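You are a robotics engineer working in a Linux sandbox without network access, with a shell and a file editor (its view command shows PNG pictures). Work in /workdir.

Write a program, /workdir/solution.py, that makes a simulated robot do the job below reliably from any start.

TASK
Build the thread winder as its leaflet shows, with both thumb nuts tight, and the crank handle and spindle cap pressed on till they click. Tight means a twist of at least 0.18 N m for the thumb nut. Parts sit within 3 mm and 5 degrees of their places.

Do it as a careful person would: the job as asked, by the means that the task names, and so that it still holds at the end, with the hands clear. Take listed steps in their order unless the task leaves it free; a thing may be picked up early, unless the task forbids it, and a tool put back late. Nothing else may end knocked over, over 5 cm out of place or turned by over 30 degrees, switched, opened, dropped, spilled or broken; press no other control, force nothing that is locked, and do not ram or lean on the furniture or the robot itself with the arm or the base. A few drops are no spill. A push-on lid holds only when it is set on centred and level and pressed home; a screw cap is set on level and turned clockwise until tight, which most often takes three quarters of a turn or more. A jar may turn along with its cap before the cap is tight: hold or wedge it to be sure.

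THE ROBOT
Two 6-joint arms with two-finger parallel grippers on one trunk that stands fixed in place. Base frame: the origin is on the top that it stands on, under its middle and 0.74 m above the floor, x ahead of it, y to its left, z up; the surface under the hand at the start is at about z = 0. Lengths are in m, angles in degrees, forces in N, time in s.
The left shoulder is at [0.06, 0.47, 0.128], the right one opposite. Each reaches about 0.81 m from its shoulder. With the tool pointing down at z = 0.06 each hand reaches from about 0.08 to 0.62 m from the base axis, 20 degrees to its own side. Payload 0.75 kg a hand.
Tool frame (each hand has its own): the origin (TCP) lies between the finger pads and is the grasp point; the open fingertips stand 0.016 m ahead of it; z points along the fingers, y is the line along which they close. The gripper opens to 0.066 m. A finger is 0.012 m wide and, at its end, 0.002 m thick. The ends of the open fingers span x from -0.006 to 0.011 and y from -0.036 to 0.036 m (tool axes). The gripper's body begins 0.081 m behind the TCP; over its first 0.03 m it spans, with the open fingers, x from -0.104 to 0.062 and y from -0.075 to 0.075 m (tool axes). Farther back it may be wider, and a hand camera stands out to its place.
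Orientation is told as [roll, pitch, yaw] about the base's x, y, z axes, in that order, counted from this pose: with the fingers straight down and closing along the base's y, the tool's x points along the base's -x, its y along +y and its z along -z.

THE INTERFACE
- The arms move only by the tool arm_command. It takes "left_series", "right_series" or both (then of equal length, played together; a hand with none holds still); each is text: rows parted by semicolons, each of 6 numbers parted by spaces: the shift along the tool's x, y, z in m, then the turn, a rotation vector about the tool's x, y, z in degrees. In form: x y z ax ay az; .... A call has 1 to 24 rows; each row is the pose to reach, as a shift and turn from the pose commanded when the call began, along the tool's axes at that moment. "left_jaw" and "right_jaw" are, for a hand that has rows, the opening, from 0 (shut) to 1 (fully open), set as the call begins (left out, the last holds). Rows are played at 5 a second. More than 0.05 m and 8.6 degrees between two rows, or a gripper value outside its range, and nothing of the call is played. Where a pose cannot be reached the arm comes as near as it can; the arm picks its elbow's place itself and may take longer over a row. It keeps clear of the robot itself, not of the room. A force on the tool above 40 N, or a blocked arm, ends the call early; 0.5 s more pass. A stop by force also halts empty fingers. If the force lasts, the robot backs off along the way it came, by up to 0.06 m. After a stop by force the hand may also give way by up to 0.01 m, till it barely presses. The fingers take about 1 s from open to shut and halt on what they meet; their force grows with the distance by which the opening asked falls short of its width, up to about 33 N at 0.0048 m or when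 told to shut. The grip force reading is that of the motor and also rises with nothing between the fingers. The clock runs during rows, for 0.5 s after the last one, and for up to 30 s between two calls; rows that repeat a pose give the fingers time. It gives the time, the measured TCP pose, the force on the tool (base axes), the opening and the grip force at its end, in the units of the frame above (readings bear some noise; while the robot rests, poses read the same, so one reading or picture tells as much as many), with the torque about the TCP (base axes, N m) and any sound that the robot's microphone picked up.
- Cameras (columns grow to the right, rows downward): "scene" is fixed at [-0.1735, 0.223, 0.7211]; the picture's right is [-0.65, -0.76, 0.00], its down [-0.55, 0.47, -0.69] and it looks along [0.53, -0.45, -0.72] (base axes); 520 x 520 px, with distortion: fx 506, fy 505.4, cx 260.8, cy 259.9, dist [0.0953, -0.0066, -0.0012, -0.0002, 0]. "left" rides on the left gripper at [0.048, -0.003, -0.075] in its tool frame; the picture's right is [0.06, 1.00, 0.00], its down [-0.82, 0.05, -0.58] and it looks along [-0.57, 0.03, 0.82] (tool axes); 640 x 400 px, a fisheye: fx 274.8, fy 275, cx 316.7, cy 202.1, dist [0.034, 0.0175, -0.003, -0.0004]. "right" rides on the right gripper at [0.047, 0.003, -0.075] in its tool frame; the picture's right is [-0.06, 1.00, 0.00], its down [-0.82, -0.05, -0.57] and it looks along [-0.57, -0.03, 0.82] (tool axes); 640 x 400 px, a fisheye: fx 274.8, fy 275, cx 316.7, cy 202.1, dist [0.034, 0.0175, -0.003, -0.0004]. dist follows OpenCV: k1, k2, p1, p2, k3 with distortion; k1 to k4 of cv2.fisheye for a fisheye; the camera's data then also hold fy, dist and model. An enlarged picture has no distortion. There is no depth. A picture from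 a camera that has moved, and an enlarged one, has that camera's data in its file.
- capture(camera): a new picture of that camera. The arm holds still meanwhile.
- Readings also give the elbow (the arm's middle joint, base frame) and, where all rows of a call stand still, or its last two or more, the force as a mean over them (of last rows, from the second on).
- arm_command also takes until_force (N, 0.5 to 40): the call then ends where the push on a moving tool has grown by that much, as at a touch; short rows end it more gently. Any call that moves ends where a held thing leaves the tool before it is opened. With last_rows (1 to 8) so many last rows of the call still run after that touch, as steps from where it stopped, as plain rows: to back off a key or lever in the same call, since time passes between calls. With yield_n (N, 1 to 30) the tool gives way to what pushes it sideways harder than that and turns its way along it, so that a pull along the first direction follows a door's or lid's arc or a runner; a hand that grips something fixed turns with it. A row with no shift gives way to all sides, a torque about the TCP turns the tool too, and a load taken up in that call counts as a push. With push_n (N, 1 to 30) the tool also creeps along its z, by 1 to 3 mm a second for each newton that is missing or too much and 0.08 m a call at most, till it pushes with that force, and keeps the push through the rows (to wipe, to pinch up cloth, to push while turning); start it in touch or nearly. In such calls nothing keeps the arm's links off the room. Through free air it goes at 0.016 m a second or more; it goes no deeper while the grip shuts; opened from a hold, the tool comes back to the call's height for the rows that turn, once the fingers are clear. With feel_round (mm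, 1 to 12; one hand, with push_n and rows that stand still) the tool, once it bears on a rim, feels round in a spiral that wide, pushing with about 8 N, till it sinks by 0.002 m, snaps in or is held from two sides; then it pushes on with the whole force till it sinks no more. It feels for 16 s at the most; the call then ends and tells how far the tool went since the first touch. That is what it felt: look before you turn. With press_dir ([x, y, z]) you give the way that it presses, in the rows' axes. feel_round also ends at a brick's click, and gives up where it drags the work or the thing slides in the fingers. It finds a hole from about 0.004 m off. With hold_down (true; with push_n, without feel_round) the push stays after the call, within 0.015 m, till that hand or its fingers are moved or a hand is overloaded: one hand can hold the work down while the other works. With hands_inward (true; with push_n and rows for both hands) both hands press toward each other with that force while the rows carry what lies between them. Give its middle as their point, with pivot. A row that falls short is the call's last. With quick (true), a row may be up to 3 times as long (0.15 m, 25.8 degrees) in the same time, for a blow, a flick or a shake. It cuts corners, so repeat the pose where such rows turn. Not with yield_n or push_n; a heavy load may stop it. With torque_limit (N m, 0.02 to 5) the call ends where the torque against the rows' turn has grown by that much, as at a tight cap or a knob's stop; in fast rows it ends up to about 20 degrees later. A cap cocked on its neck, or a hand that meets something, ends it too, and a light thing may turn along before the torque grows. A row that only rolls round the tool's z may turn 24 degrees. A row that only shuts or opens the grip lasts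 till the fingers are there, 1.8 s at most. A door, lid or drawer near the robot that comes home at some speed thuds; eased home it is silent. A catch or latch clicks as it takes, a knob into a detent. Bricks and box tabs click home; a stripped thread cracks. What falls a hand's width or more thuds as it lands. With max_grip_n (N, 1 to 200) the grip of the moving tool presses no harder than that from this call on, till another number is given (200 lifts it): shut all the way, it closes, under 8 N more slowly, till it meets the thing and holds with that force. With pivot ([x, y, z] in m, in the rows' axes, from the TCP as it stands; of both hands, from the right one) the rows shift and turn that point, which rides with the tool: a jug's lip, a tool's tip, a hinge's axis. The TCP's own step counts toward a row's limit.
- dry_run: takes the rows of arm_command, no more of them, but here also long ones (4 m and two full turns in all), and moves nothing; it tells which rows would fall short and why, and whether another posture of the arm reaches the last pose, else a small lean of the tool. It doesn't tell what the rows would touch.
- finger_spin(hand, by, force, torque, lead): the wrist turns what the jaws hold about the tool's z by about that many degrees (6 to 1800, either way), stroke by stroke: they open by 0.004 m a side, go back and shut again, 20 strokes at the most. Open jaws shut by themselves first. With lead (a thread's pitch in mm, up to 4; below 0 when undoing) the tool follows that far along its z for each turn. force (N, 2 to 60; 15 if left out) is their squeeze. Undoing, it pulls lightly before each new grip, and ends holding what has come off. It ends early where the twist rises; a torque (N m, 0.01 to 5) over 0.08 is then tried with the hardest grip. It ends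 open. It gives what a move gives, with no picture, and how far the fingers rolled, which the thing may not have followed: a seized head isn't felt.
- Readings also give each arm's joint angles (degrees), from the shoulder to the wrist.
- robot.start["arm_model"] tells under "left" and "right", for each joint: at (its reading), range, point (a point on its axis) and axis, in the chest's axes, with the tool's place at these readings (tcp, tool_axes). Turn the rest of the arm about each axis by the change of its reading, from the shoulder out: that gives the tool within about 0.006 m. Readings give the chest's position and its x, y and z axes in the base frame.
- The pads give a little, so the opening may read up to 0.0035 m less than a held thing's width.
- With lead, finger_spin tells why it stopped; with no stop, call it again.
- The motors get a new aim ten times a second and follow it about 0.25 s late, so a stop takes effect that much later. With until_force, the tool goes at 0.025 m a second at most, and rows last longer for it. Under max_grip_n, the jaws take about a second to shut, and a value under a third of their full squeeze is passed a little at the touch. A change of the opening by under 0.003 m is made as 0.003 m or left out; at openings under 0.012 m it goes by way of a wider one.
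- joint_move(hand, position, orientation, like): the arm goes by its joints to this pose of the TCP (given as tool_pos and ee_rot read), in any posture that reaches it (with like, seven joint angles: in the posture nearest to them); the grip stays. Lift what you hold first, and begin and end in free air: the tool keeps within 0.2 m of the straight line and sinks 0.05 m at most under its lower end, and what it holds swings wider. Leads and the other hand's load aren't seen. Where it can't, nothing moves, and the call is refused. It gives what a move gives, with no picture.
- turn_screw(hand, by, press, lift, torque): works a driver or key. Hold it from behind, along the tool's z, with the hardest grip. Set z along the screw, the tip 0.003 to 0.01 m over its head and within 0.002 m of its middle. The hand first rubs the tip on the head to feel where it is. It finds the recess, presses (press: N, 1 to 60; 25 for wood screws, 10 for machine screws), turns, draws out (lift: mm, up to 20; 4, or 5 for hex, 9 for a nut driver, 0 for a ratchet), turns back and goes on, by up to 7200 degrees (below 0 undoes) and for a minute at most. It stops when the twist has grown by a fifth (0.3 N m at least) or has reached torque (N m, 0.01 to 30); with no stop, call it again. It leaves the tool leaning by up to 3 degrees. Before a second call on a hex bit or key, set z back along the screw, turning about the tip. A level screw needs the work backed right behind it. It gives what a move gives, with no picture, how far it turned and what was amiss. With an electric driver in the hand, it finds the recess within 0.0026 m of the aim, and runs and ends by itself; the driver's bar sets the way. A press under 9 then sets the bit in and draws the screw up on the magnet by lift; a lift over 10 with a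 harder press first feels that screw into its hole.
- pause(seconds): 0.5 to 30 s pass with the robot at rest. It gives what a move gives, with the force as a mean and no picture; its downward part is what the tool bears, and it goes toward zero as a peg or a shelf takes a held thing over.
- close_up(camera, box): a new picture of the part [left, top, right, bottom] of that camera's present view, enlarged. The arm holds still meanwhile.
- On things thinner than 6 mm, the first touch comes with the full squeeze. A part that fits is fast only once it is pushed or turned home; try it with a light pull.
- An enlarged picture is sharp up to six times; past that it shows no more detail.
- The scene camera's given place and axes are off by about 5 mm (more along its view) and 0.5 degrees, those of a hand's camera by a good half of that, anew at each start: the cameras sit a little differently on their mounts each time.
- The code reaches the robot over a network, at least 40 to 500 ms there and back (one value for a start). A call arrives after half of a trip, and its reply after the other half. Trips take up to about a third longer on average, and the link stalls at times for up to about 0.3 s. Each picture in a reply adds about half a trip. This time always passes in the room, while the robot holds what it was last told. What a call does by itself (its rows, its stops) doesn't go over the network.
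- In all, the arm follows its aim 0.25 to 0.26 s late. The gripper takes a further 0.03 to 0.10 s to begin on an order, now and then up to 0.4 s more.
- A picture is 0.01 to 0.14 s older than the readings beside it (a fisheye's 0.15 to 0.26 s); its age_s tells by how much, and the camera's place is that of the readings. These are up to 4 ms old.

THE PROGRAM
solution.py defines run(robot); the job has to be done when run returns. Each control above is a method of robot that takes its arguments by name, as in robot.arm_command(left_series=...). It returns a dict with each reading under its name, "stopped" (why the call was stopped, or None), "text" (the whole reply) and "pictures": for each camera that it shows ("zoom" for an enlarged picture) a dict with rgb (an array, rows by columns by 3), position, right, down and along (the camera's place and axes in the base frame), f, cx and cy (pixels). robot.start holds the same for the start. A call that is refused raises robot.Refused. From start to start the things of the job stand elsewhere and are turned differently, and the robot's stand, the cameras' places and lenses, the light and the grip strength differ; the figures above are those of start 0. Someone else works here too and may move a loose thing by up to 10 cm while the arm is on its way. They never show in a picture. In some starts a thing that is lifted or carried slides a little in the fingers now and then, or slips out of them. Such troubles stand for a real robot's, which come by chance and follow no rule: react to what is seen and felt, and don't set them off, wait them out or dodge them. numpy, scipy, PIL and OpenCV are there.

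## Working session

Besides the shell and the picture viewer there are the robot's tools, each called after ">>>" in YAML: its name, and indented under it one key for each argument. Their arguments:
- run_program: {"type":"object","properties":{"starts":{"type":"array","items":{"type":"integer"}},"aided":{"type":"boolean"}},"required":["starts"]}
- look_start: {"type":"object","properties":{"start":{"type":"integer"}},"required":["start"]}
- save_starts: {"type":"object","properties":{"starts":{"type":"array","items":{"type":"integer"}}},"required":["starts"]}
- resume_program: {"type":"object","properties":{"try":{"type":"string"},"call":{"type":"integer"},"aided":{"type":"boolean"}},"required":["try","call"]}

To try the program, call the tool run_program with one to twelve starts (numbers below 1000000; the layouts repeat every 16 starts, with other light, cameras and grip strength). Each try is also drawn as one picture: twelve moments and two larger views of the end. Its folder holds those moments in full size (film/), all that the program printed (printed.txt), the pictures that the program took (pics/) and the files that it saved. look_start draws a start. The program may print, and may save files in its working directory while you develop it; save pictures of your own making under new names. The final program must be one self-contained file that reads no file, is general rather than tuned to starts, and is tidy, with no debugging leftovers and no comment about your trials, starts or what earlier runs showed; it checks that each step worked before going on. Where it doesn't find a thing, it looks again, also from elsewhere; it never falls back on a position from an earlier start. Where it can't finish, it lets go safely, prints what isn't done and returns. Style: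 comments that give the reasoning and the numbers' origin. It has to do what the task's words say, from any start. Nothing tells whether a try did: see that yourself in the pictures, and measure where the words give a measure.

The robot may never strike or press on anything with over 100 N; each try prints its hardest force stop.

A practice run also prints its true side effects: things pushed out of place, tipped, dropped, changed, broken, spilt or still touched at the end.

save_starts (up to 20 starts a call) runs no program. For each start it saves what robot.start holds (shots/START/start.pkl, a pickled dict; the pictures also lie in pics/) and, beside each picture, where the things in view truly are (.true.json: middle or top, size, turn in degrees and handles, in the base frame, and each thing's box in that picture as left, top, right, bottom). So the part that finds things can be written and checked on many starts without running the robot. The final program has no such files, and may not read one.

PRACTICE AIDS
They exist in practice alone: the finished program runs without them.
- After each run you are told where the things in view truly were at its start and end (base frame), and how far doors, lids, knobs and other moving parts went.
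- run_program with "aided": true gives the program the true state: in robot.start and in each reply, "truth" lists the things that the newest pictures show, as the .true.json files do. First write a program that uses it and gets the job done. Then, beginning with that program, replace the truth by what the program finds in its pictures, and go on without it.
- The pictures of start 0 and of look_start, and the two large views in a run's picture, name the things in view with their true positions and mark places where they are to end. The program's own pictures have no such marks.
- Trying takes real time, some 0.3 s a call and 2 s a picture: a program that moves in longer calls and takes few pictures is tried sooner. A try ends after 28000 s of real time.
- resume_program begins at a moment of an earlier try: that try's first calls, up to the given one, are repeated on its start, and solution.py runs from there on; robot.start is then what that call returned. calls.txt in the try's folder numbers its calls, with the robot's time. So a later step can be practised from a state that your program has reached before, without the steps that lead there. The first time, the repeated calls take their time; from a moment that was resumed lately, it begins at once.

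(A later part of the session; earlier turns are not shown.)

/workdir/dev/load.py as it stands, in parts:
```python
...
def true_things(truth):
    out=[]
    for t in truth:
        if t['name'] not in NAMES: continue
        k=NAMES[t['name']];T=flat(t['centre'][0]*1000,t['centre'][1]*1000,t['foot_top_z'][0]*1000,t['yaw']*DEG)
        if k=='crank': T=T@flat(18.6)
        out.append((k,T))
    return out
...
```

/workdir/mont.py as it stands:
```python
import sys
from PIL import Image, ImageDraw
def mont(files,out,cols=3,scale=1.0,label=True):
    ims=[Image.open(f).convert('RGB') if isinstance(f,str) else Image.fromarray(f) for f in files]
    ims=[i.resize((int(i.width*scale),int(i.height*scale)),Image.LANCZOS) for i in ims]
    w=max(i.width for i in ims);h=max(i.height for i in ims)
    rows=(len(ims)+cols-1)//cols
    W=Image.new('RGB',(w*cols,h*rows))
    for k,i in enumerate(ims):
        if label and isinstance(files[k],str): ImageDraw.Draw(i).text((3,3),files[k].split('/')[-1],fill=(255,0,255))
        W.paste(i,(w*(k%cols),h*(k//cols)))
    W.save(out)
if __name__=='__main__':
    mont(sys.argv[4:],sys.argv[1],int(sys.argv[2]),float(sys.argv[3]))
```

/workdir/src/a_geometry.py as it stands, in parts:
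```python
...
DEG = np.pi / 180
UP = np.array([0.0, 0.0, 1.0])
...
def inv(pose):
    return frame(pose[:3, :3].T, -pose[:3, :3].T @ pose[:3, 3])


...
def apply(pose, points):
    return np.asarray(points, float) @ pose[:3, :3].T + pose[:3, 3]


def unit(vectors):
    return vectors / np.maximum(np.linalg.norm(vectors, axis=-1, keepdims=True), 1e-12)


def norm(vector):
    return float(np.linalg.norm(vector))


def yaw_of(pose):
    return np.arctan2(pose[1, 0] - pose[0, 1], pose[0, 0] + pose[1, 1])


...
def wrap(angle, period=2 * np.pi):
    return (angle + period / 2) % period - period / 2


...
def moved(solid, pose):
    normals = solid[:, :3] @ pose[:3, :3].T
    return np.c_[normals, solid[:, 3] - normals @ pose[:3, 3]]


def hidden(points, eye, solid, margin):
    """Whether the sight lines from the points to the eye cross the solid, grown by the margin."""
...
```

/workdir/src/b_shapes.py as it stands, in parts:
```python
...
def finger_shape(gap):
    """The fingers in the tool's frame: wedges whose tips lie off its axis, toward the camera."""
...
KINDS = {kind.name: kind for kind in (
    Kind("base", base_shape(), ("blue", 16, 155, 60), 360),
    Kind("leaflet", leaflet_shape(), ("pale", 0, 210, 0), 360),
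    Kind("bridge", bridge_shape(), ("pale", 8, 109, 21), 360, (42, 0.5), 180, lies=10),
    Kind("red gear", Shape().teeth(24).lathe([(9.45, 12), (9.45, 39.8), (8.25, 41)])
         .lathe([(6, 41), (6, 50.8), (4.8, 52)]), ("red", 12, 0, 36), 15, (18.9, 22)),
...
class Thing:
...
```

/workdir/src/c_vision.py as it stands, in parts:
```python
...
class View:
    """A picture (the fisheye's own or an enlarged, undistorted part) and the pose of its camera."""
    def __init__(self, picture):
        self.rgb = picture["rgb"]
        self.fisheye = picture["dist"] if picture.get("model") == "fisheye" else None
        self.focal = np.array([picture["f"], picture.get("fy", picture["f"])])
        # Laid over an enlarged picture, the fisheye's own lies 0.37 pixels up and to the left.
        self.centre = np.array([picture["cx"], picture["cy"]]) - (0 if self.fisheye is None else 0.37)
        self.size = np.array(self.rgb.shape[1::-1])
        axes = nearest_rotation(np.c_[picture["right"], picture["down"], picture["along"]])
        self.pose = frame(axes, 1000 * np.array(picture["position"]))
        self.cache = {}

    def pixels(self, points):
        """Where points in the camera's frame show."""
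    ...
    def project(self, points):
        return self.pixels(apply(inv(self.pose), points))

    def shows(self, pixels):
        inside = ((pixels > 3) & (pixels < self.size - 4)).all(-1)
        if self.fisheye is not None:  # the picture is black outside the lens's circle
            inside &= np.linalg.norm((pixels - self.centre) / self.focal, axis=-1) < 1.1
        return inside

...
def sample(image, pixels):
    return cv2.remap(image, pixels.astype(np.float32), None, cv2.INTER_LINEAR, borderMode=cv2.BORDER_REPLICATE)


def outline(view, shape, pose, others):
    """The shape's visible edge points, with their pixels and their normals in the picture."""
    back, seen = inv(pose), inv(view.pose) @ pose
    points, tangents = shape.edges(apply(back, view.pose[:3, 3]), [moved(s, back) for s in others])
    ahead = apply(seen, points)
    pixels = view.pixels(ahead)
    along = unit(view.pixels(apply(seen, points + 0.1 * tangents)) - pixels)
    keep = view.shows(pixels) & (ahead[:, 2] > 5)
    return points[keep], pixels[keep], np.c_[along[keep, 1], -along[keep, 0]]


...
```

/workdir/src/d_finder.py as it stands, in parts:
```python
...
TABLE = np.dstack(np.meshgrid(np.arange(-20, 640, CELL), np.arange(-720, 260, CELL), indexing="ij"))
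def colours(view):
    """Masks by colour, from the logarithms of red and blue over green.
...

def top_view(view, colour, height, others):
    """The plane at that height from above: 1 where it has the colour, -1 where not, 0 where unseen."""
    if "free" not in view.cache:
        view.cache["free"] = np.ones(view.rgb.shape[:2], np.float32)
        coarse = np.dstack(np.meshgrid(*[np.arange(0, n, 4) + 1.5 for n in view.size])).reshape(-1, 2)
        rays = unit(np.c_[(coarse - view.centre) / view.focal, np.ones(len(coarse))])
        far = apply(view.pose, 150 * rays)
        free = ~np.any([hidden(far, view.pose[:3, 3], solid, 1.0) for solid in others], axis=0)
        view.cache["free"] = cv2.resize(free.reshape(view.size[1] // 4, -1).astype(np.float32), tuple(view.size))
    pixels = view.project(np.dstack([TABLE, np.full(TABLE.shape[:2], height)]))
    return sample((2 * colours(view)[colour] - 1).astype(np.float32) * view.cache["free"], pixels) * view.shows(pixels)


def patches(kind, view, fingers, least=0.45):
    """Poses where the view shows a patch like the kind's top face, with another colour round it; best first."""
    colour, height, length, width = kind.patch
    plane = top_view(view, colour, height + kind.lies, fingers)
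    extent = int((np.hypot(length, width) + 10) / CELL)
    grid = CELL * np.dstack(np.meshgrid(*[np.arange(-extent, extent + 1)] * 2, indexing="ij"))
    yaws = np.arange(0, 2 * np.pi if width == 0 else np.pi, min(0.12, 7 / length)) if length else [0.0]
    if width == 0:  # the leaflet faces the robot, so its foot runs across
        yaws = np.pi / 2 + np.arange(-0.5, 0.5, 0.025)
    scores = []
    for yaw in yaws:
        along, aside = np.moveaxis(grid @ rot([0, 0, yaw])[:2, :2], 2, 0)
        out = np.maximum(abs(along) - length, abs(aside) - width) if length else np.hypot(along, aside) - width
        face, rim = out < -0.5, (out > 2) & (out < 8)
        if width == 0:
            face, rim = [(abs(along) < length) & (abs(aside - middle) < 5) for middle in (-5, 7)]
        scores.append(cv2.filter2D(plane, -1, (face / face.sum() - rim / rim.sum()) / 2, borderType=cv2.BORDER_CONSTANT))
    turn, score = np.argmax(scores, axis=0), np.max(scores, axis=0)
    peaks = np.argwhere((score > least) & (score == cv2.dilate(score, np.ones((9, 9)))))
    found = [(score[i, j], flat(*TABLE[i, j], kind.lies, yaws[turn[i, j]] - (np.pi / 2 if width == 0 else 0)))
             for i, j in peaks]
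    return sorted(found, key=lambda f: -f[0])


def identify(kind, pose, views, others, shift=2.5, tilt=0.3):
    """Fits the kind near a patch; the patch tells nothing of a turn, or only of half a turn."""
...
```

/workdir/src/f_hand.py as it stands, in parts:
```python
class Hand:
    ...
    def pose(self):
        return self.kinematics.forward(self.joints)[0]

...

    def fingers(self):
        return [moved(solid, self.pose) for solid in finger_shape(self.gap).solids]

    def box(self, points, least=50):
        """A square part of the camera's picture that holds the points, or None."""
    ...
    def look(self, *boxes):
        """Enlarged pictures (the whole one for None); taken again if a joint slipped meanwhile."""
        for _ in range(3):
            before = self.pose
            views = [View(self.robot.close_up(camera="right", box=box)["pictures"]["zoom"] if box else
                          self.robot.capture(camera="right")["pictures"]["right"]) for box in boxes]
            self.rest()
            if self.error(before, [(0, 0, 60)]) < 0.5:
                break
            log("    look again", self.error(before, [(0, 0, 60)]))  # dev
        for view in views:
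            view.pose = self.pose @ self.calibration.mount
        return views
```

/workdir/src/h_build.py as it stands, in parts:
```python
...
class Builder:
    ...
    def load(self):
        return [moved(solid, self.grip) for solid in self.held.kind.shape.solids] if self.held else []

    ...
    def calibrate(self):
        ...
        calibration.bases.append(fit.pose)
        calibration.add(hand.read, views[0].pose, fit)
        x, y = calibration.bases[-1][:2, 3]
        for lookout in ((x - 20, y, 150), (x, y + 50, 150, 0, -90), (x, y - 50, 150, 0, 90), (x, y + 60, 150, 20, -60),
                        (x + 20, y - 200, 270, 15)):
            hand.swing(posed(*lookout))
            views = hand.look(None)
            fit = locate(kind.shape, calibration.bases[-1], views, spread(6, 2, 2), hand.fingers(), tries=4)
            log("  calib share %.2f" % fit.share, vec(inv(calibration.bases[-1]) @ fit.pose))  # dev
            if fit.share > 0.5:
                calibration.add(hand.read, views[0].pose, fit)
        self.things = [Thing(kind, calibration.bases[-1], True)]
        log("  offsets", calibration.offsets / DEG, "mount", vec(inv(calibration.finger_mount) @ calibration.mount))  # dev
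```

>>> run_program:
  starts: [56,57,58,59,60,61,62,63]
  aided: true

```text
start 56: the program ran to its end; ended at 69 s after 69 calls; force stops 0; side effects: none; picture: runs/038_start56/film.png
truly, at the start (base frame, m): winder base middle [0.238, -0.214, 0.033], turned -70.0 degrees; large red gear middle [0.139, 0.012, 0.026], turned -92.0 degrees; white gear middle [0.302, 0.047, 0.006], turned -60.0 degrees; green spindle gear middle [0.49, 0.041, 0.05], turned -93.0 degrees; bridge plate middle [0.394, -0.193, 0.014], turned -92.0 degrees; spacer sleeve middle [0.395, 0.042, 0.009], turned -117.0 degrees; spacer sleeve middle [0.376, -0.026, 0.009], turned -126.0 degrees; empty yellow core middle [0.369, -0.469, 0.031], turned -71.0 degrees; thread guide middle [0.345, -0.418, 0.036], turned -119.0 degrees; tension disc middle [0.39, -0.357, 0.005], turned -76.0 degrees; tension disc middle [0.456, -0.347, 0.005], turned -89.0 degrees; teal thread spool middle [0.429, -0.468, 0.046], turned -61.0 degrees; thumb nut middle [0.46, -0.133, 0.007], turned 84.0 degrees; thumb nut middle [0.455, -0.232, 0.007], turned 79.0 degrees; crank handle middle [0.211, -0.46, 0.019], turned -52.0 degrees; spindle cap middle [0.388, -0.402, 0.008], turned 85.0 degrees
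truly, at the end (base frame, m): winder base middle [0.238, -0.214, 0.033], turned -70.0 degrees; large red gear middle [0.139, 0.012, 0.026], turned -92.0 degrees; white gear middle [0.302, 0.047, 0.006], turned -60.0 degrees; green spindle gear middle [0.49, 0.041, 0.05], turned -93.0 degrees; bridge plate middle [0.394, -0.193, 0.014], turned -92.0 degrees; spacer sleeve middle [0.395, 0.042, 0.009], turned -117.0 degrees; spacer sleeve middle [0.376, -0.026, 0.009], turned -126.0 degrees; empty yellow core middle [0.369, -0.469, 0.031], turned -71.0 degrees; thread guide middle [0.345, -0.418, 0.036], turned -119.0 degrees; tension disc middle [0.39, -0.357, 0.005], turned -76.0 degrees; tension disc middle [0.456, -0.347, 0.005], turned -89.0 degrees; teal thread spool middle [0.429, -0.468, 0.046], turned -61.0 degrees; thumb nut middle [0.46, -0.133, 0.007], turned 84.0 degrees; thumb nut middle [0.455, -0.232, 0.007], turned 79.0 degrees; crank handle middle [0.211, -0.46, 0.019], turned -52.0 degrees; spindle cap middle [0.388, -0.402, 0.008], turned 85.0 degrees

start 57: the program ran to its end; ended at 103 s after 86 calls; force stops 0; side effects: none; picture: runs/038_start57/film.png
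truly, at the start (base frame, m): winder base middle [0.251, -0.213, 0.033], turned -91.0 degrees; large red gear middle [0.217, 0.026, 0.026], turned -108.0 degrees; white gear middle [0.322, 0.019, 0.006], turned -67.0 degrees; green spindle gear middle [0.396, 0.057, 0.05], turned -92.0 degrees; bridge plate middle [0.37, -0.182, 0.014], turned -83.0 degrees; spacer sleeve middle [0.462, -0.019, 0.009], turned -73.0 degrees; spacer sleeve middle [0.459, -0.085, 0.009], turned -85.0 degrees; empty yellow core middle [0.332, -0.475, 0.031], turned -56.0 degrees; thread guide middle [0.352, -0.334, 0.036], turned -81.0 degrees; tension disc middle [0.437, -0.279, 0.005], turned -95.0 degrees; tension disc middle [0.39, -0.448, 0.005], turned -79.0 degrees; teal thread spool middle [0.397, -0.392, 0.046], turned -83.0 degrees; thumb nut middle [0.44, -0.137, 0.007], turned 110.0 degrees; thumb nut middle [0.452, -0.201, 0.007], turned 71.0 degrees; crank handle middle [0.234, -0.471, 0.019], turned -79.0 degrees; spindle cap middle [0.281, -0.5, 0.008], turned 96.0 degrees
truly, at the end (base frame, m): winder base middle [0.251, -0.213, 0.033], turned -91.0 degrees; large red gear middle [0.217, 0.026, 0.026], turned -108.0 degrees; white gear middle [0.322, 0.019, 0.006], turned -67.0 degrees; green spindle gear middle [0.396, 0.057, 0.05], turned -92.0 degrees; bridge plate middle [0.37, -0.182, 0.014], turned -83.0 degrees; spacer sleeve middle [0.462, -0.019, 0.009], turned -73.0 degrees; spacer sleeve middle [0.459, -0.085, 0.009], turned -85.0 degrees; empty yellow core middle [0.332, -0.475, 0.031], turned -56.0 degrees; thread guide middle [0.352, -0.334, 0.036], turned -81.0 degrees; tension disc middle [0.437, -0.279, 0.005], turned -95.0 degrees; tension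 disc middle [0.39, -0.448, 0.005], turned -79.0 degrees; teal thread spool middle [0.397, -0.392, 0.046], turned -83.0 degrees; thumb nut middle [0.44, -0.137, 0.007], turned 110.0 degrees; thumb nut middle [0.452, -0.201, 0.007], turned 71.0 degrees; crank handle middle [0.234, -0.471, 0.019], turned -79.0 degrees; spindle cap middle [0.281, -0.5, 0.008], turned 96.0 degrees

start 58: the program ran to its end; ended at 89 s after 79 calls; force stops 0; side effects: none; picture: runs/038_start58/film.png
truly, at the start (base frame, m): winder base middle [0.267, -0.218, 0.033], turned -83.0 degrees; large red gear middle [0.107, -0.067, 0.026], turned -71.0 degrees; white gear middle [0.369, 0.011, 0.006], turned -101.0 degrees; green spindle gear middle [0.44, 0.088, 0.05], turned -115.0 degrees; bridge plate middle [0.396, -0.193, 0.014], turned -89.0 degrees; spacer sleeve middle [0.441, 0.035, 0.009], turned -100.0 degrees; spacer sleeve middle [0.463, -0.071, 0.009], turned -116.0 degrees; empty yellow core middle [0.303, -0.437, 0.031], turned -66.0 degrees; thread guide middle [0.374, -0.354, 0.036], turned -121.0 degrees; tension disc middle [0.457, -0.26, 0.005], turned -81.0 degrees; tension disc middle [0.442, -0.344, 0.005], turned -55.0 degrees; teal thread spool middle [0.406, -0.512, 0.046], turned -72.0 degrees; thumb nut middle [0.456, -0.133, 0.007], turned 87.0 degrees; thumb nut middle [0.458, -0.192, 0.007], turned 98.0 degrees; crank handle middle [0.201, -0.462, 0.019], turned -123.0 degrees; spindle cap middle [0.259, -0.496, 0.008], turned 102.0 degrees
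truly, at the end (base frame, m): winder base middle [0.267, -0.218, 0.033], turned -83.0 degrees; large red gear middle [0.107, -0.067, 0.026], turned -71.0 degrees; white gear middle [0.369, 0.011, 0.006], turned -101.0 degrees; green spindle gear middle [0.44, 0.088, 0.05], turned -115.0 degrees; bridge plate middle [0.396, -0.193, 0.014], turned -89.0 degrees; spacer sleeve middle [0.441, 0.035, 0.009], turned -100.0 degrees; spacer sleeve middle [0.463, -0.071, 0.009], turned -116.0 degrees; empty yellow core middle [0.303, -0.437, 0.031], turned -66.0 degrees; thread guide middle [0.374, -0.354, 0.036], turned -121.0 degrees; tension disc middle [0.457, -0.26, 0.005], turned -81.0 degrees; tension disc middle [0.442, -0.344, 0.005], turned -55.0 degrees; teal thread spool middle [0.406, -0.512, 0.046], turned -72.0 degrees; thumb nut middle [0.456, -0.133, 0.007], turned 87.0 degrees; thumb nut middle [0.458, -0.192, 0.007], turned 98.0 degrees; crank handle middle [0.201, -0.462, 0.019], turned -123.0 degrees; spindle cap middle [0.259, -0.496, 0.008], turned 102.0 degrees

start 59: the program ran to its end; ended at 63 s after 79 calls; force stops 0; side effects: none; picture: runs/038_start59/film.png
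truly, at the start (base frame, m): winder base middle [0.224, -0.249, 0.033], turned -94.0 degrees; large red gear middle [0.162, -0.01, 0.026], turned -79.0 degrees; white gear middle [0.342, 0.007, 0.006], turned -105.0 degrees; green spindle gear middle [0.454, 0.081, 0.05], turned -82.0 degrees; bridge plate middle [0.366, -0.233, 0.014], turned -94.0 degrees; spacer sleeve middle [0.462, 0.006, 0.009], turned -56.0 degrees; spacer sleeve middle [0.414, -0.066, 0.009], turned -125.0 degrees; empty yellow core middle [0.258, -0.447, 0.031], turned -85.0 degrees; thread guide middle [0.424, -0.389, 0.036], turned -68.0 degrees; tension disc middle [0.446, -0.234, 0.005], turned -105.0 degrees; tension disc middle [0.353, -0.421, 0.005], turned -83.0 degrees; teal thread spool middle [0.333, -0.514, 0.046], turned -81.0 degrees; thumb nut middle [0.332, -0.07, 0.007], turned 98.0 degrees; thumb nut middle [0.429, -0.164, 0.007], turned 98.0 degrees; crank handle middle [0.207, -0.478, 0.019], turned -103.0 degrees; spindle cap middle [0.196, -0.541, 0.008], turned 61.0 degrees
truly, at the end (base frame, m): winder base middle [0.224, -0.249, 0.033], turned -94.0 degrees; large red gear middle [0.162, -0.01, 0.026], turned -79.0 degrees; white gear middle [0.342, 0.007, 0.006], turned -105.0 degrees; green spindle gear middle [0.454, 0.081, 0.05], turned -82.0 degrees; bridge plate middle [0.366, -0.233, 0.014], turned -94.0 degrees; spacer sleeve middle [0.462, 0.006, 0.009], turned -56.0 degrees; spacer sleeve middle [0.414, -0.066, 0.009], turned -125.0 degrees; empty yellow core middle [0.258, -0.447, 0.031], turned -85.0 degrees; thread guide middle [0.424, -0.389, 0.036], turned -68.0 degrees; tension disc middle [0.446, -0.234, 0.005], turned -105.0 degrees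; tension disc middle [0.353, -0.421, 0.005], turned -83.0 degrees; teal thread spool middle [0.333, -0.514, 0.046], turned -81.0 degrees; thumb nut middle [0.332, -0.07, 0.007], turned 98.0 degrees; thumb nut middle [0.429, -0.164, 0.007], turned 98.0 degrees; crank handle middle [0.207, -0.478, 0.019], turned -103.0 degrees; spindle cap middle [0.196, -0.541, 0.008], turned 61.0 degrees

start 60: the program ran to its end; ended at 61 s after 69 calls; force stops 0; side effects: none; picture: runs/038_start60/film.png
truly, at the start (base frame, m): winder base middle [0.266, -0.23, 0.033], turned -94.0 degrees; large red gear middle [0.241, -0.007, 0.026], turned -88.0 degrees; white gear middle [0.389, -0.047, 0.006], turned -110.0 degrees; green spindle gear middle [0.49, 0.038, 0.05], turned -101.0 degrees; bridge plate middle [0.378, -0.206, 0.014], turned -90.0 degrees; spacer sleeve middle [0.427, 0.042, 0.009], turned -68.0 degrees; spacer sleeve middle [0.379, 0.024, 0.009], turned -102.0 degrees; empty yellow core middle [0.267, -0.425, 0.031], turned -62.0 degrees; thread guide middle [0.409, -0.416, 0.036], turned -82.0 degrees; tension disc middle [0.456, -0.273, 0.005], turned -86.0 degrees; tension disc middle [0.454, -0.409, 0.005], turned -111.0 degrees; teal thread spool middle [0.368, -0.529, 0.046], turned -53.0 degrees; thumb nut middle [0.44, -0.152, 0.007], turned 74.0 degrees; thumb nut middle [0.46, -0.214, 0.007], turned 92.0 degrees; crank handle middle [0.21, -0.443, 0.019], turned -111.0 degrees; spindle cap middle [0.32, -0.458, 0.008], turned 103.0 degrees
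truly, at the end (base frame, m): winder base middle [0.266, -0.23, 0.033], turned -94.0 degrees; large red gear middle [0.241, -0.007, 0.026], turned -88.0 degrees; white gear middle [0.389, -0.047, 0.006], turned -110.0 degrees; green spindle gear middle [0.49, 0.038, 0.05], turned -101.0 degrees; bridge plate middle [0.378, -0.206, 0.014], turned -90.0 degrees; spacer sleeve middle [0.427, 0.042, 0.009], turned -68.0 degrees; spacer sleeve middle [0.379, 0.024, 0.009], turned -102.0 degrees; empty yellow core middle [0.267, -0.425, 0.031], turned -62.0 degrees; thread guide middle [0.409, -0.416, 0.036], turned -82.0 degrees; tension disc middle [0.456, -0.273, 0.005], turned -86.0 degrees; tension disc middle [0.454, -0.409, 0.005], turned -111.0 degrees; teal thread spool middle [0.368, -0.529, 0.046], turned -53.0 degrees; thumb nut middle [0.44, -0.152, 0.007], turned 74.0 degrees; thumb nut middle [0.46, -0.214, 0.007], turned 92.0 degrees; crank handle middle [0.21, -0.443, 0.019], turned -111.0 degrees; spindle cap middle [0.32, -0.458, 0.008], turned 103.0 degrees

start 61: the program ran to its end; ended at 101 s after 84 calls; force stops 0; side effects: none; picture: runs/038_start61/film.png
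truly, at the start (base frame, m): winder base middle [0.238, -0.231, 0.033], turned -71.0 degrees; large red gear middle [0.166, 0.026, 0.026], turned -108.0 degrees; white gear middle [0.36, -0.019, 0.006], turned -83.0 degrees; green spindle gear middle [0.474, 0.069, 0.05], turned -108.0 degrees; bridge plate middle [0.39, -0.185, 0.014], turned -90.0 degrees; spacer sleeve middle [0.356, 0.064, 0.009], turned -107.0 degrees; spacer sleeve middle [0.417, -0.026, 0.009], turned -87.0 degrees; empty yellow core middle [0.282, -0.432, 0.031], turned -65.0 degrees; thread guide middle [0.458, -0.405, 0.036], turned -102.0 degrees; tension disc middle [0.456, -0.28, 0.005], turned -91.0 degrees; tension disc middle [0.343, -0.469, 0.005], turned -123.0 degrees; teal thread spool middle [0.419, -0.482, 0.046], turned -94.0 degrees; thumb nut middle [0.462, -0.157, 0.007], turned 85.0 degrees; thumb nut middle [0.408, -0.326, 0.007], turned 73.0 degrees; crank handle middle [0.203, -0.469, 0.019], turned -88.0 degrees; spindle cap middle [0.377, -0.415, 0.008], turned 77.0 degrees
truly, at the end (base frame, m): winder base middle [0.238, -0.231, 0.033], turned -71.0 degrees; large red gear middle [0.166, 0.026, 0.026], turned -108.0 degrees; white gear middle [0.36, -0.019, 0.006], turned -83.0 degrees; green spindle gear middle [0.474, 0.069, 0.05], turned -108.0 degrees; bridge plate middle [0.39, -0.185, 0.014], turned -90.0 degrees; spacer sleeve middle [0.356, 0.064, 0.009], turned -107.0 degrees; spacer sleeve middle [0.417, -0.026, 0.009], turned -87.0 degrees; empty yellow core middle [0.282, -0.432, 0.031], turned -65.0 degrees; thread guide middle [0.458, -0.405, 0.036], turned -102.0 degrees; tension disc middle [0.456, -0.28, 0.005], turned -91.0 degrees;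 tension disc middle [0.343, -0.469, 0.005], turned -123.0 degrees; teal thread spool middle [0.419, -0.482, 0.046], turned -94.0 degrees; thumb nut middle [0.462, -0.157, 0.007], turned 85.0 degrees; thumb nut middle [0.408, -0.326, 0.007], turned 73.0 degrees; crank handle middle [0.203, -0.469, 0.019], turned -88.0 degrees; spindle cap middle [0.377, -0.415, 0.008], turned 77.0 degrees

start 62: the program ran to its end; ended at 58 s after 69 calls; force stops 0; side effects: none; picture: runs/038_start62/film.png
truly, at the start (base frame, m): winder base middle [0.223, -0.222, 0.033], turned -103.0 degrees; large red gear middle [0.141, 0.027, 0.026], turned -102.0 degrees; white gear middle [0.291, 0.028, 0.006], turned -59.0 degrees; green spindle gear middle [0.426, 0.08, 0.05], turned -72.0 degrees; bridge plate middle [0.381, -0.194, 0.014], turned -81.0 degrees; spacer sleeve middle [0.391, 0.011, 0.009], turned -83.0 degrees; spacer sleeve middle [0.454, -0.058, 0.009], turned -92.0 degrees; empty yellow core middle [0.258, -0.429, 0.031], turned -71.0 degrees; thread guide middle [0.379, -0.451, 0.036], turned -114.0 degrees; tension disc middle [0.455, -0.293, 0.005], turned -94.0 degrees; tension disc middle [0.459, -0.244, 0.005], turned -93.0 degrees; teal thread spool middle [0.371, -0.363, 0.046], turned -81.0 degrees; thumb nut middle [0.456, -0.139, 0.007], turned 99.0 degrees; thumb nut middle [0.452, -0.192, 0.007], turned 85.0 degrees; crank handle middle [0.183, -0.458, 0.019], turned -95.0 degrees; spindle cap middle [0.278, -0.532, 0.008], turned 88.0 degrees
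truly, at the end (base frame, m): winder base middle [0.223, -0.222, 0.033], turned -103.0 degrees; large red gear middle [0.141, 0.027, 0.026], turned -102.0 degrees; white gear middle [0.291, 0.028, 0.006], turned -59.0 degrees; green spindle gear middle [0.426, 0.08, 0.05], turned -72.0 degrees; bridge plate middle [0.381, -0.194, 0.014], turned -81.0 degrees; spacer sleeve middle [0.391, 0.011, 0.009], turned -83.0 degrees; spacer sleeve middle [0.454, -0.058, 0.009], turned -92.0 degrees; empty yellow core middle [0.258, -0.429, 0.031], turned -71.0 degrees; thread guide middle [0.379, -0.451, 0.036], turned -114.0 degrees; tension disc middle [0.455, -0.293, 0.005], turned -94.0 degrees; tension disc middle [0.459, -0.244, 0.005], turned -93.0 degrees; teal thread spool middle [0.371, -0.363, 0.046], turned -81.0 degrees; thumb nut middle [0.456, -0.139, 0.007], turned 99.0 degrees; thumb nut middle [0.452, -0.192, 0.007], turned 85.0 degrees; crank handle middle [0.183, -0.458, 0.019], turned -95.0 degrees; spindle cap middle [0.278, -0.532, 0.008], turned 88.0 degrees

start 63: the program ran to its end; ended at 56 s after 69 calls; force stops 0; side effects: none; picture: runs/038_start63/film.png
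truly, at the start (base frame, m): winder base middle [0.22, -0.219, 0.033], turned -108.0 degrees; large red gear middle [0.243, 0.033, 0.026], turned -104.0 degrees; white gear middle [0.39, -0.024, 0.006], turned -99.0 degrees; green spindle gear middle [0.407, 0.046, 0.05], turned -103.0 degrees; bridge plate middle [0.376, -0.251, 0.014], turned -85.0 degrees; spacer sleeve middle [0.473, 0.024, 0.009], turned -89.0 degrees; spacer sleeve middle [0.455, -0.077, 0.009], turned -91.0 degrees; empty yellow core middle [0.233, -0.422, 0.031], turned -68.0 degrees; thread guide middle [0.354, -0.437, 0.036], turned -98.0 degrees; tension disc middle [0.454, -0.264, 0.005], turned -79.0 degrees; tension disc middle [0.455, -0.315, 0.005], turned -86.0 degrees; teal thread spool middle [0.411, -0.42, 0.046], turned -95.0 degrees; thumb nut middle [0.382, -0.094, 0.007], turned 115.0 degrees; thumb nut middle [0.44, -0.123, 0.007], turned 108.0 degrees; crank handle middle [0.204, -0.497, 0.019], turned -76.0 degrees; spindle cap middle [0.33, -0.489, 0.008], turned 66.0 degrees
truly, at the end (base frame, m): winder base middle [0.22, -0.219, 0.033], turned -108.0 degrees; large red gear middle [0.243, 0.033, 0.026], turned -104.0 degrees; white gear middle [0.39, -0.024, 0.006], turned -99.0 degrees; green spindle gear middle [0.407, 0.046, 0.05], turned -103.0 degrees; bridge plate middle [0.376, -0.251, 0.014], turned -85.0 degrees; spacer sleeve middle [0.473, 0.024, 0.009], turned -89.0 degrees; spacer sleeve middle [0.455, -0.077, 0.009], turned -91.0 degrees; empty yellow core middle [0.233, -0.422, 0.031], turned -68.0 degrees; thread guide middle [0.354, -0.437, 0.036], turned -98.0 degrees; tension disc middle [0.454, -0.264, 0.005], turned -79.0 degrees; tension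 disc middle [0.455, -0.315, 0.005], turned -86.0 degrees; teal thread spool middle [0.411, -0.42, 0.046], turned -95.0 degrees; thumb nut middle [0.382, -0.094, 0.007], turned 115.0 degrees; thumb nut middle [0.44, -0.123, 0.007], turned 108.0 degrees; crank handle middle [0.204, -0.497, 0.019], turned -76.0 degrees; spindle cap middle [0.33, -0.489, 0.008], turned 66.0 degrees
```

```bash
cd /workdir; cat > dev/surveys.py <<'E'
exec(open('/workdir/dev/load.py').read())
def survey(n):
    d=pickle.load(open(glob.glob('/workdir/runs/03[78]_start%d/survey.pkl'%n)[0],'rb'))
    def mk(x): v=View.__new__(View);v.__dict__.update(x);return v
    d['shots']=[(l,[mk(x) for x in vs],f) for l,vs,f in d['shots']]
    tt=true_things(d['truth']);G=d['base']@inv(tt[0][1]);d['G']=G;d['things']=[(k,G@T) for k,T in tt]
    return d
E
for n in 56 57 58 59 60 61 62 63; do echo "-- $n: $(grep -E 'base \[|calib share' runs/038_start$n/log.txt | sed 's/ \[.\{30,\}//; s/calib share//' | tr '\n' ' ' | tr -s ' ' | cut -c1-90) $(grep -E 'base vs' runs/038_start$n/log.txt | tr '\n' ' '| tr -s ' ') $(grep -c 'look again' runs/038_start$n/log.txt)"; done
cat > /tmp/t.py <<'E'
exec(open('/workdir/dev/surveys.py').read())
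d=survey(58)
print([v.rgb.shape for v in d['shots'][0][1]])
rows=[np.hstack([cv2.resize(s[1][k].rgb,(400,400),interpolation=cv2.INTER_AREA) for s in d['shots'][:4]]) for k in (1,2,3)]
cv2.imwrite('/tmp/a.png',np.vstack(rows)[...,::-1])
E
rm -f /tmp/a.png; python3 /tmp/t.py
```

```text
-- 56:  base 0.76 0.75 0.72 0.77 0.81  base vs truth [-5.63 -0.22 -0.01 0.01 -0.02 0.88]  0
-- 57:  base [np.float64(0.82)] 0.78 0.75 0.73 0.71 0.79  base vs truth [-0.69 4.07 -0.06 -0.01 0.01 0.16]  4
-- 58:  base 0.79 0.85 0.79 0.83 0.84  base vs truth [-6.14 0.88 -0.01 0.02 -0.02 1.2 ]  2
-- 59:  base [np.float64(0.77)] 0.81 0.78 0.78 0.80 0.82  base vs truth [ 4.14 6.19 -0.09 -0. 0.01 -1.27]  2
-- 60:  base 0.80 0.82 0.78 0.82 0.79  base vs truth [-4.04 -1.33 -0.03 -0. 0. 0.64]  0
-- 61:  base 0.81 0.77 0.74 0.77 0.84  base vs truth [ 3.61 0.61 -0.13 0. 0.01 -0.83]  3
-- 62:  base 0.83 0.82 0.81 0.81 0.83  base vs truth [-2.29 8.94 -0.11 -0. 0.01 -0.45]  0
-- 63:  base 0.77 0.78 0.77 0.81 0.83  base vs truth [ 0.28 0.82 0.03 0. -0. -0.03]  0
[(400, 640, 3), (640, 640, 3), (640, 640, 3), (640, 640, 3)]
```

View /tmp/a.png

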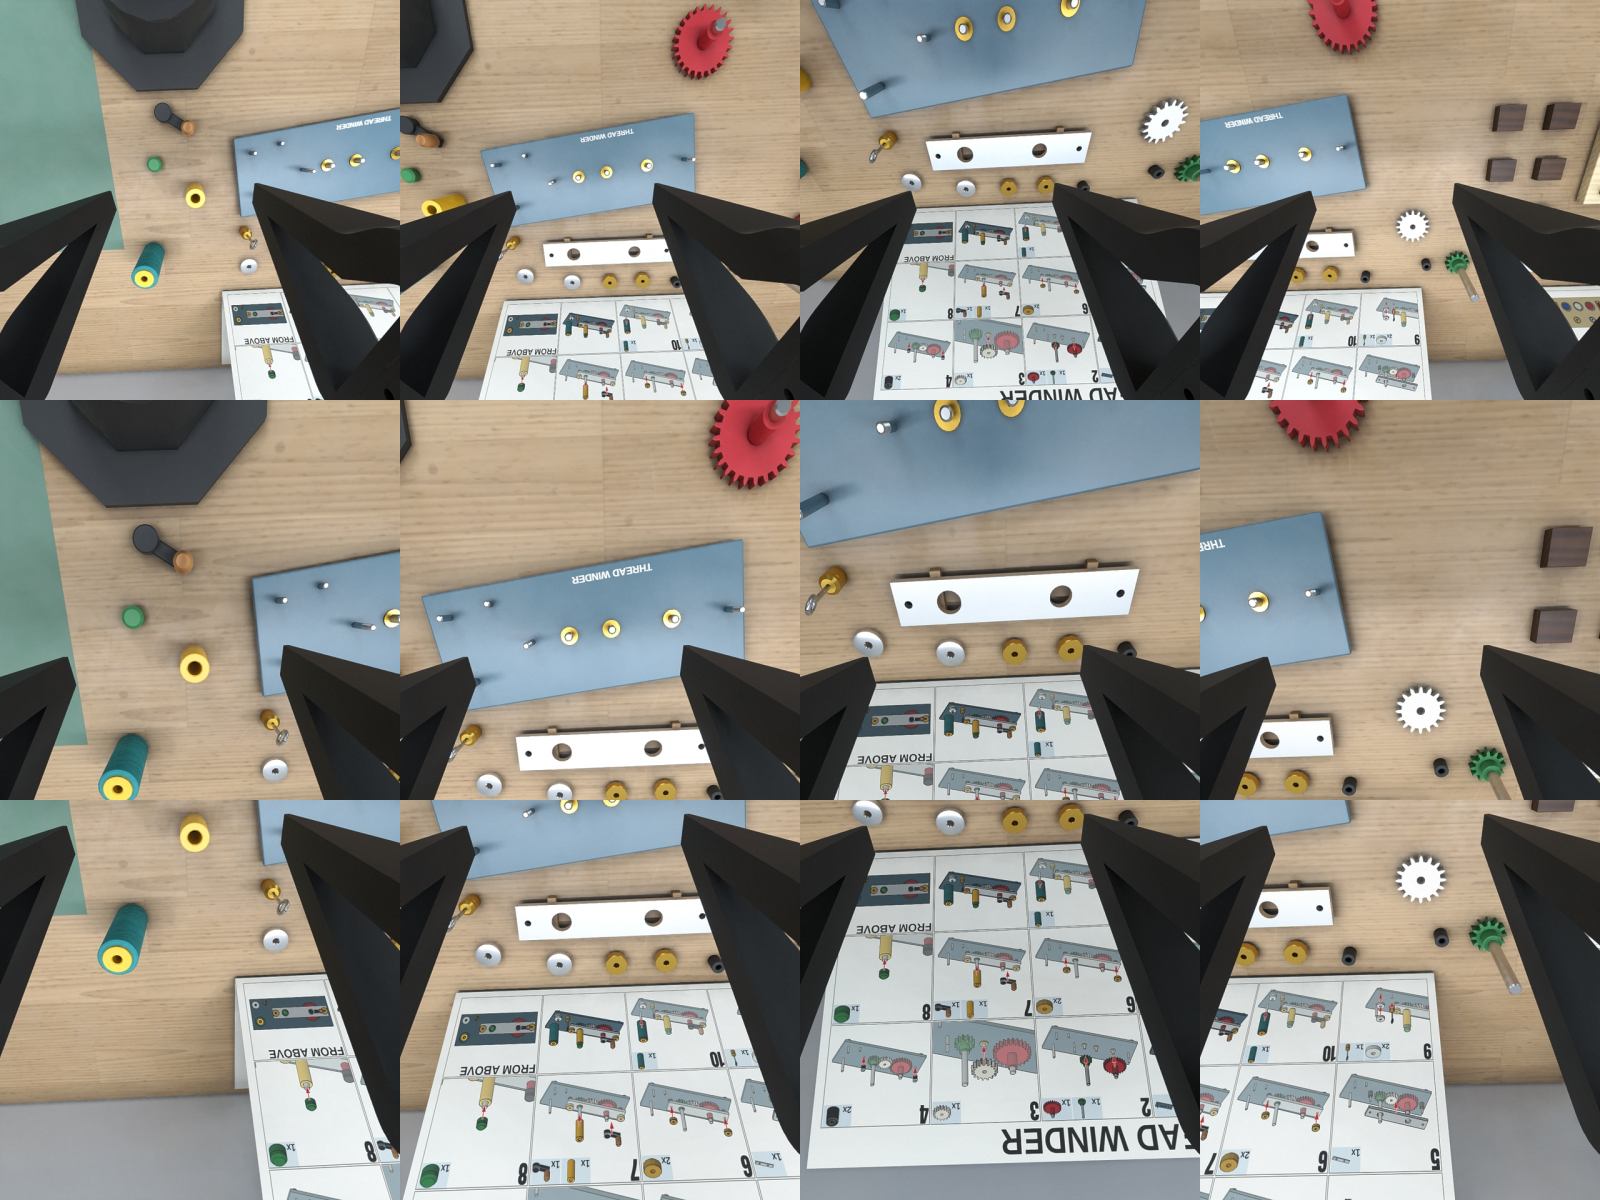

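```bash
cd /workdir; python3 - <<'E'
s=open('src/c_vision.py').read()
s=s.replace('''        self.cache = {}

    def pixels''','''        self.fingers, self.cache = [], {}  # the solids of the fingers as they stood

    def pixels''')
s=s.replace('''[moved(s, back) for s in others])''','''[moved(s, back) for s in (*others, *view.fingers)])''')
open('src/c_vision.py','w').write(s)
s=open('src/f_hand.py').read()
s=s.replace('''            view.pose = self.pose @ self.calibration.mount
        return views''','''            view.pose = self.pose @ self.calibration.mount
            view.fingers = [moved(solid, self.pose) for solid in finger_shape(self.gap).solids]
        return views''')
s=s.replace('''    def fingers(self):
        return [moved(solid, self.pose) for solid in finger_shape(self.gap).solids]

''','')
open('src/f_hand.py','w').write(s)
s=open('src/d_finder.py').read()
i=s.index('def top_view');j=s.index('    extent = int(')
s=s[:i]+'''def top_view(views, colour, height):
    """The plane at that height from above: 1 where it has the colour, -1 where not, 0 where unseen."""
    plane, total, weights = np.dstack([TABLE, np.full(TABLE.shape[:2], height)]), 0, 1e-3
    for view in views:
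        if "free" not in view.cache:
            coarse = np.dstack(np.meshgrid(*[np.arange(0, n, 4) + 1.5 for n in view.size])).reshape(-1, 2)
            far = apply(view.pose, 150 * unit(np.c_[(coarse - view.centre) / view.focal, np.ones(len(coarse))]))
            free = ~np.any([hidden(far, view.pose[:3, 3], solid, 1.0) for solid in view.fingers], axis=0)
            view.cache["free"] = cv2.resize(free.reshape(view.size[1] // 4, -1).astype(np.float32), tuple(view.size))
        pixels = view.project(plane)
        # A steep view counts more: less is hidden in it.
        weight = sample(view.cache["free"], pixels) * view.shows(pixels) * unit(view.pose[:3, 3] - plane)[..., 2] ** 6
        total = total + weight * sample((2 * colours(view)[colour] - 1).astype(np.float32), pixels)
        weights = weights + weight
    return total / weights


def patches(kind, views, least=0.35):
    """Poses where the views show a patch like the kind's top face, with another colour round it; best first."""
    colour, height, length, width = kind.patch
    plane = top_view(views, colour, height + kind.lies)
'''+s[j:]
open('src/d_finder.py','w').write(s)
s=open('dev/surveys.py').read()
s=s.replace("    tt=true","    for l,vs,f in d['shots']:\n        for v in vs: v.fingers=f\n    tt=true")
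open('dev/surveys.py','w').write(s)
E
cat > /tmp/t.py <<'E'
exec(open('/workdir/dev/surveys.py').read())
res=[]
for n in range(int(sys.argv[1]),int(sys.argv[2])):
    d=survey(n);views=[s[1][1] for s in d['shots'][:4]];found=[Thing(KINDS['base'],d['base'],True)];t0=time.process_time()
    for kind in list(KINDS.values())[1:]:
        solids=[s for t in found for s in t.solids()]
        c=[(s,p) for s,p in patches(kind,views) if not any(hidden(p[None,:3,3]+UP,p[:3,3]+300*UP,so,0)[0] for so in solids)][:kind.count+3]
        out=[]
        for s,p in c:
            f=identify(kind,p,views,solids)
            tr=[T for k,T in d['things'] if k==kind.name];e=min([norm((inv(T)@f.pose)[:2,3]) for T in tr],default=0)
            T=min(tr,key=lambda T:norm((inv(T)@f.pose)[:2,3])) if tr else f.pose
            ye=wrap(yaw_of(inv(T)@f.pose),kind.period)/DEG if kind.period else 0
            out.append((s+f.share,s,f.share,e,ye,f.pose,f.count))
        out.sort(key=lambda o:-o[0])
        for o in out[:kind.count]: found.append(Thing(kind,o[5]))
        res.append((n,kind.name,out))
    print(n,'%.1f s'%(time.process_time()-t0),end='; ')
pickle.dump(res,open('/tmp/res%s.pkl'%sys.argv[1],'wb'))
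E
cat > /tmp/u.py <<'E'
exec(open('/workdir/dev/load.py').read())
res=pickle.load(open('/tmp/res48.pkl','rb'))+pickle.load(open('/tmp/res56.pkl','rb'))
for name,kind in list(KINDS.items())[1:]:
    R=[r for r in res if r[1]==name];T=np.array([o[:5] for r in R for o in r[2] if o[3]<6]).reshape(-1,5);F=np.array([o[:5] for r in R for o in r[2] if o[3]>=6]).reshape(-1,5)
    bad=[r[0] for r in R if sum(o[3]<6 for o in r[2][:kind.count])<kind.count]
    print('%-13s true n %d sum min %.2f patch %.2f/%.2f share %.2f/%.2f err %.1f/%.1f yaw %.1f | false n %d max sum %.2f patch %.2f share %.2f | bad'%(name,len(T),T[:,0].min(),T[:,1].min(),np.median(T[:,1]),T[:,2].min(),np.median(T[:,2]),np.median(T[:,3]),T[:,3].max(),abs(T[:,4]).max(),len(F),*F[:,:3].max(0,initial=0)),bad)
for r in res:
    if r[1]=='leaflet': print(r[0],[('%.2f %.2f'%(o[1],o[2]),np.round(np.r_[o[5][:2,3],yaw_of(o[5])/DEG])) for o in r[2][:2]])
E
export OMP_NUM_THREADS=1 OPENBLAS_NUM_THREADS=1; (python3 /tmp/t.py 48 56 & python3 /tmp/t.py 56 64; wait); echo; python3 /tmp/u.py
```

```text
56 16.3 s; 57 14.5 s; 58 12.5 s; 59 12.0 s; 60 11.6 s; 61 11.7 s; 62 13.0 s; 63 15.0 s; 48 13.2 s; 49 14.6 s; 50 16.3 s; 51 14.0 s; 52 12.7 s; 53 12.4 s; 54 13.1 s; 55 13.7 s; 
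leaflet       true n 62 sum min 0.85 patch 0.47/0.53 share 0.35/0.48 err 0.0/0.0 yaw 0.0 | false n 0 max sum 0.00 patch 0.00 share 0.00 | bad []
bridge        true n 16 sum min 1.43 patch 0.87/0.90 share 0.54/0.78 err 1.1/2.8 yaw 0.9 | false n 40 max sum 1.22 patch 0.69 share 0.55 | bad []
red gear      true n 16 sum min 1.49 patch 0.69/0.88 share 0.70/0.84 err 1.5/3.0 yaw 0.9 | false n 0 max sum 0.00 patch 0.00 share 0.00 | bad []
white gear    true n 16 sum min 1.48 patch 0.84/0.87 share 0.63/0.96 err 1.7/3.4 yaw 11.2 | false n 23 max sum 0.76 patch 0.52 share 0.41 | bad []
green gear    true n 16 sum min 1.47 patch 0.74/0.88 share 0.57/0.84 err 2.1/3.3 yaw 2.3 | false n 15 max sum 0.86 patch 0.43 share 0.44 | bad []
spool         true n 14 sum min 1.44 patch 0.91/0.97 share 0.53/0.63 err 1.9/3.8 yaw 0.0 | false n 39 max sum 1.32 patch 0.95 share 0.44 | bad [49, 60]
core          true n 16 sum min 1.03 patch 0.43/0.82 share 0.55/0.69 err 1.8/2.6 yaw 0.0 | false n 43 max sum 1.22 patch 0.96 share 0.43 | bad [50, 56]
crank         true n 16 sum min 1.52 patch 0.69/0.85 share 0.70/0.81 err 2.3/3.4 yaw 1.2 | false n 48 max sum 1.33 patch 0.87 share 0.60 | bad []
cap           true n 16 sum min 1.48 patch 0.84/0.90 share 0.60/0.89 err 2.3/3.9 yaw 0.0 | false n 0 max sum 0.00 patch 0.00 share 0.00 | bad []
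thumb nut     true n 32 sum min 0.95 patch 0.67/0.93 share 0.00/0.75 err 1.4/3.7 yaw 14.8 | false n 31 max sum 1.18 patch 0.70 share 0.49 | bad [50, 60]
thread guide  true n 15 sum min 1.39 patch 0.64/0.75 share 0.64/0.77 err 1.6/3.7 yaw 63.2 | false n 25 max sum 1.22 patch 0.66 share 0.70 | bad [60]
tension disc  true n 32 sum min 1.34 patch 0.70/0.87 share 0.48/0.67 err 1.6/3.0 yaw 0.0 | false n 8 max sum 0.75 patch 0.75 share 0.26 | bad []
sleeve        true n 32 sum min 1.43 patch 0.63/0.89 share 0.60/0.79 err 1.6/3.2 yaw 0.0 | false n 48 max sum 1.27 patch 0.74 share 0.77 | bad []
48 [('0.94 0.79', array([ 506., -264.,   -2.])), ('0.53 0.48', array([ 381., -223.,    2.]))]
49 [('0.92 0.68', array([ 493., -190.,    0.])), ('0.52 0.41', array([ 326., -143.,    1.]))]
50 [('0.97 0.93', array([ 513., -176.,    0.])), ('0.52 0.49', array([ 371., -178.,   -2.]))]
51 [('0.94 0.82', array([ 511., -206.,   -1.])), ('0.52 0.41', array([ 388., -233.,    2.]))]
52 [('0.97 0.87', array([ 502., -217.,    2.])), ('0.54 0.50', array([363., -96.,   5.]))]
53 [('0.95 0.75', array([ 484., -184.,    1.])), ('0.53 0.53', array([ 341., -165.,   -1.]))]
54 [('0.78 0.71', array([ 505., -218.,    1.])), ('0.77 0.63', array([ 505., -246.,    1.]))]
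55 [('0.97 0.74', array([ 515., -197.,    1.])), ('0.52 0.61', array([ 393., -119.,   -9.]))]
56 [('0.91 0.67', array([ 499., -219.,    3.])), ('0.52 0.55', array([379., -94.,  -2.]))]
57 [('0.97 0.92', array([ 505., -220.,   -1.])), ('0.53 0.39', array([ 366., -238.,    7.]))]
58 [('0.98 0.90', array([ 496., -174.,    1.])), ('0.52 0.56', array([ 383., -281.,    1.]))]
59 [('0.98 0.85', array([ 503., -259.,    0.])), ('0.57 0.46', array([ 349., -318.,   -5.]))]
60 [('0.97 0.87', array([ 493., -260.,    0.])), ('0.56 0.51', array([ 360., -170.,    1.]))]
61 [('0.93 0.77', array([ 507., -224.,   -2.])), ('0.50 0.52', array([ 376., -285.,   -0.]))]
62 [('0.91 0.89', array([ 505., -226.,   -1.])), ('0.53 0.42', array([ 384., -253.,    9.]))]
63 [('0.96 0.88', array([ 501., -216.,   -1.])), ('0.53 0.48', array([ 361., -242.,    5.]))]
```

```bash
cd /workdir; cat > /tmp/v.py <<'E'
exec(open('/workdir/dev/surveys.py').read())
res=pickle.load(open('/tmp/res48.pkl','rb'))+pickle.load(open('/tmp/res56.pkl','rb'))
for n,name in ((49,'spool'),(60,'spool'),(50,'core'),(56,'core'),(50,'thumb nut'),(60,'thumb nut'),(60,'thread guide')):
    r=[r for r in res if r[:2]==(n,name)][0];print(n,name,[('%.2f %.2f e%.0f n%d'%(o[1],o[2],o[3],o[6]),*np.round(o[5][:2,3]).astype(int).tolist()) for o in r[2]])
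rows=[np.hstack([cv2.resize(s[1][1].rgb,(400,400),interpolation=cv2.INTER_AREA) for s in survey(n)['shots'][:4]]) for n in (49,60,50,56)]
cv2.imwrite('/tmp/a.png',np.vstack(rows)[...,::-1])
E
rm -f /tmp/a.png; python3 /tmp/v.py
```

```text
49 spool [('0.75 0.34 e117 n282', 353, -404), ('0.69 0.35 e332 n404', 396, -193), ('0.55 0.43 e125 n361', 371, -399)]
60 spool [('0.66 0.29 e313 n372', 410, -214), ('0.39 0.28 e145 n378', 264, -425)]
50 core [('0.77 0.32 e245 n378', 428, -203), ('0.44 0.59 e3 n378', 321, -425), ('0.96 0.00 e169 n0', 492, -414), ('0.65 0.31 e302 n517', 438, -145)]
56 core [('0.79 0.36 e84 n77', 454, -462), ('0.45 0.69 e3 n230', 373, -464), ('0.76 0.32 e241 n346', 420, -226), ('0.62 0.34 e325 n488', 422, -141)]
50 thumb nut [('0.93 0.75 e3 n428', 475, -130), ('0.64 0.36 e219 n98', 533, -404), ('0.95 0.00 e4 n0', 462, -200), ('0.55 0.29 e269 n391', 320, -424), ('0.41 0.40 e324 n239', 346, -499)]
60 thumb nut [('0.97 0.84 e2 n424', 438, -148), ('0.58 0.41 e210 n280', 409, -412), ('0.96 0.00 e4 n0', 456, -210)]
60 thread guide [('0.66 0.32 e203 n84', 454, -212), ('0.40 0.33 e134 n203', 406, -544)]
```

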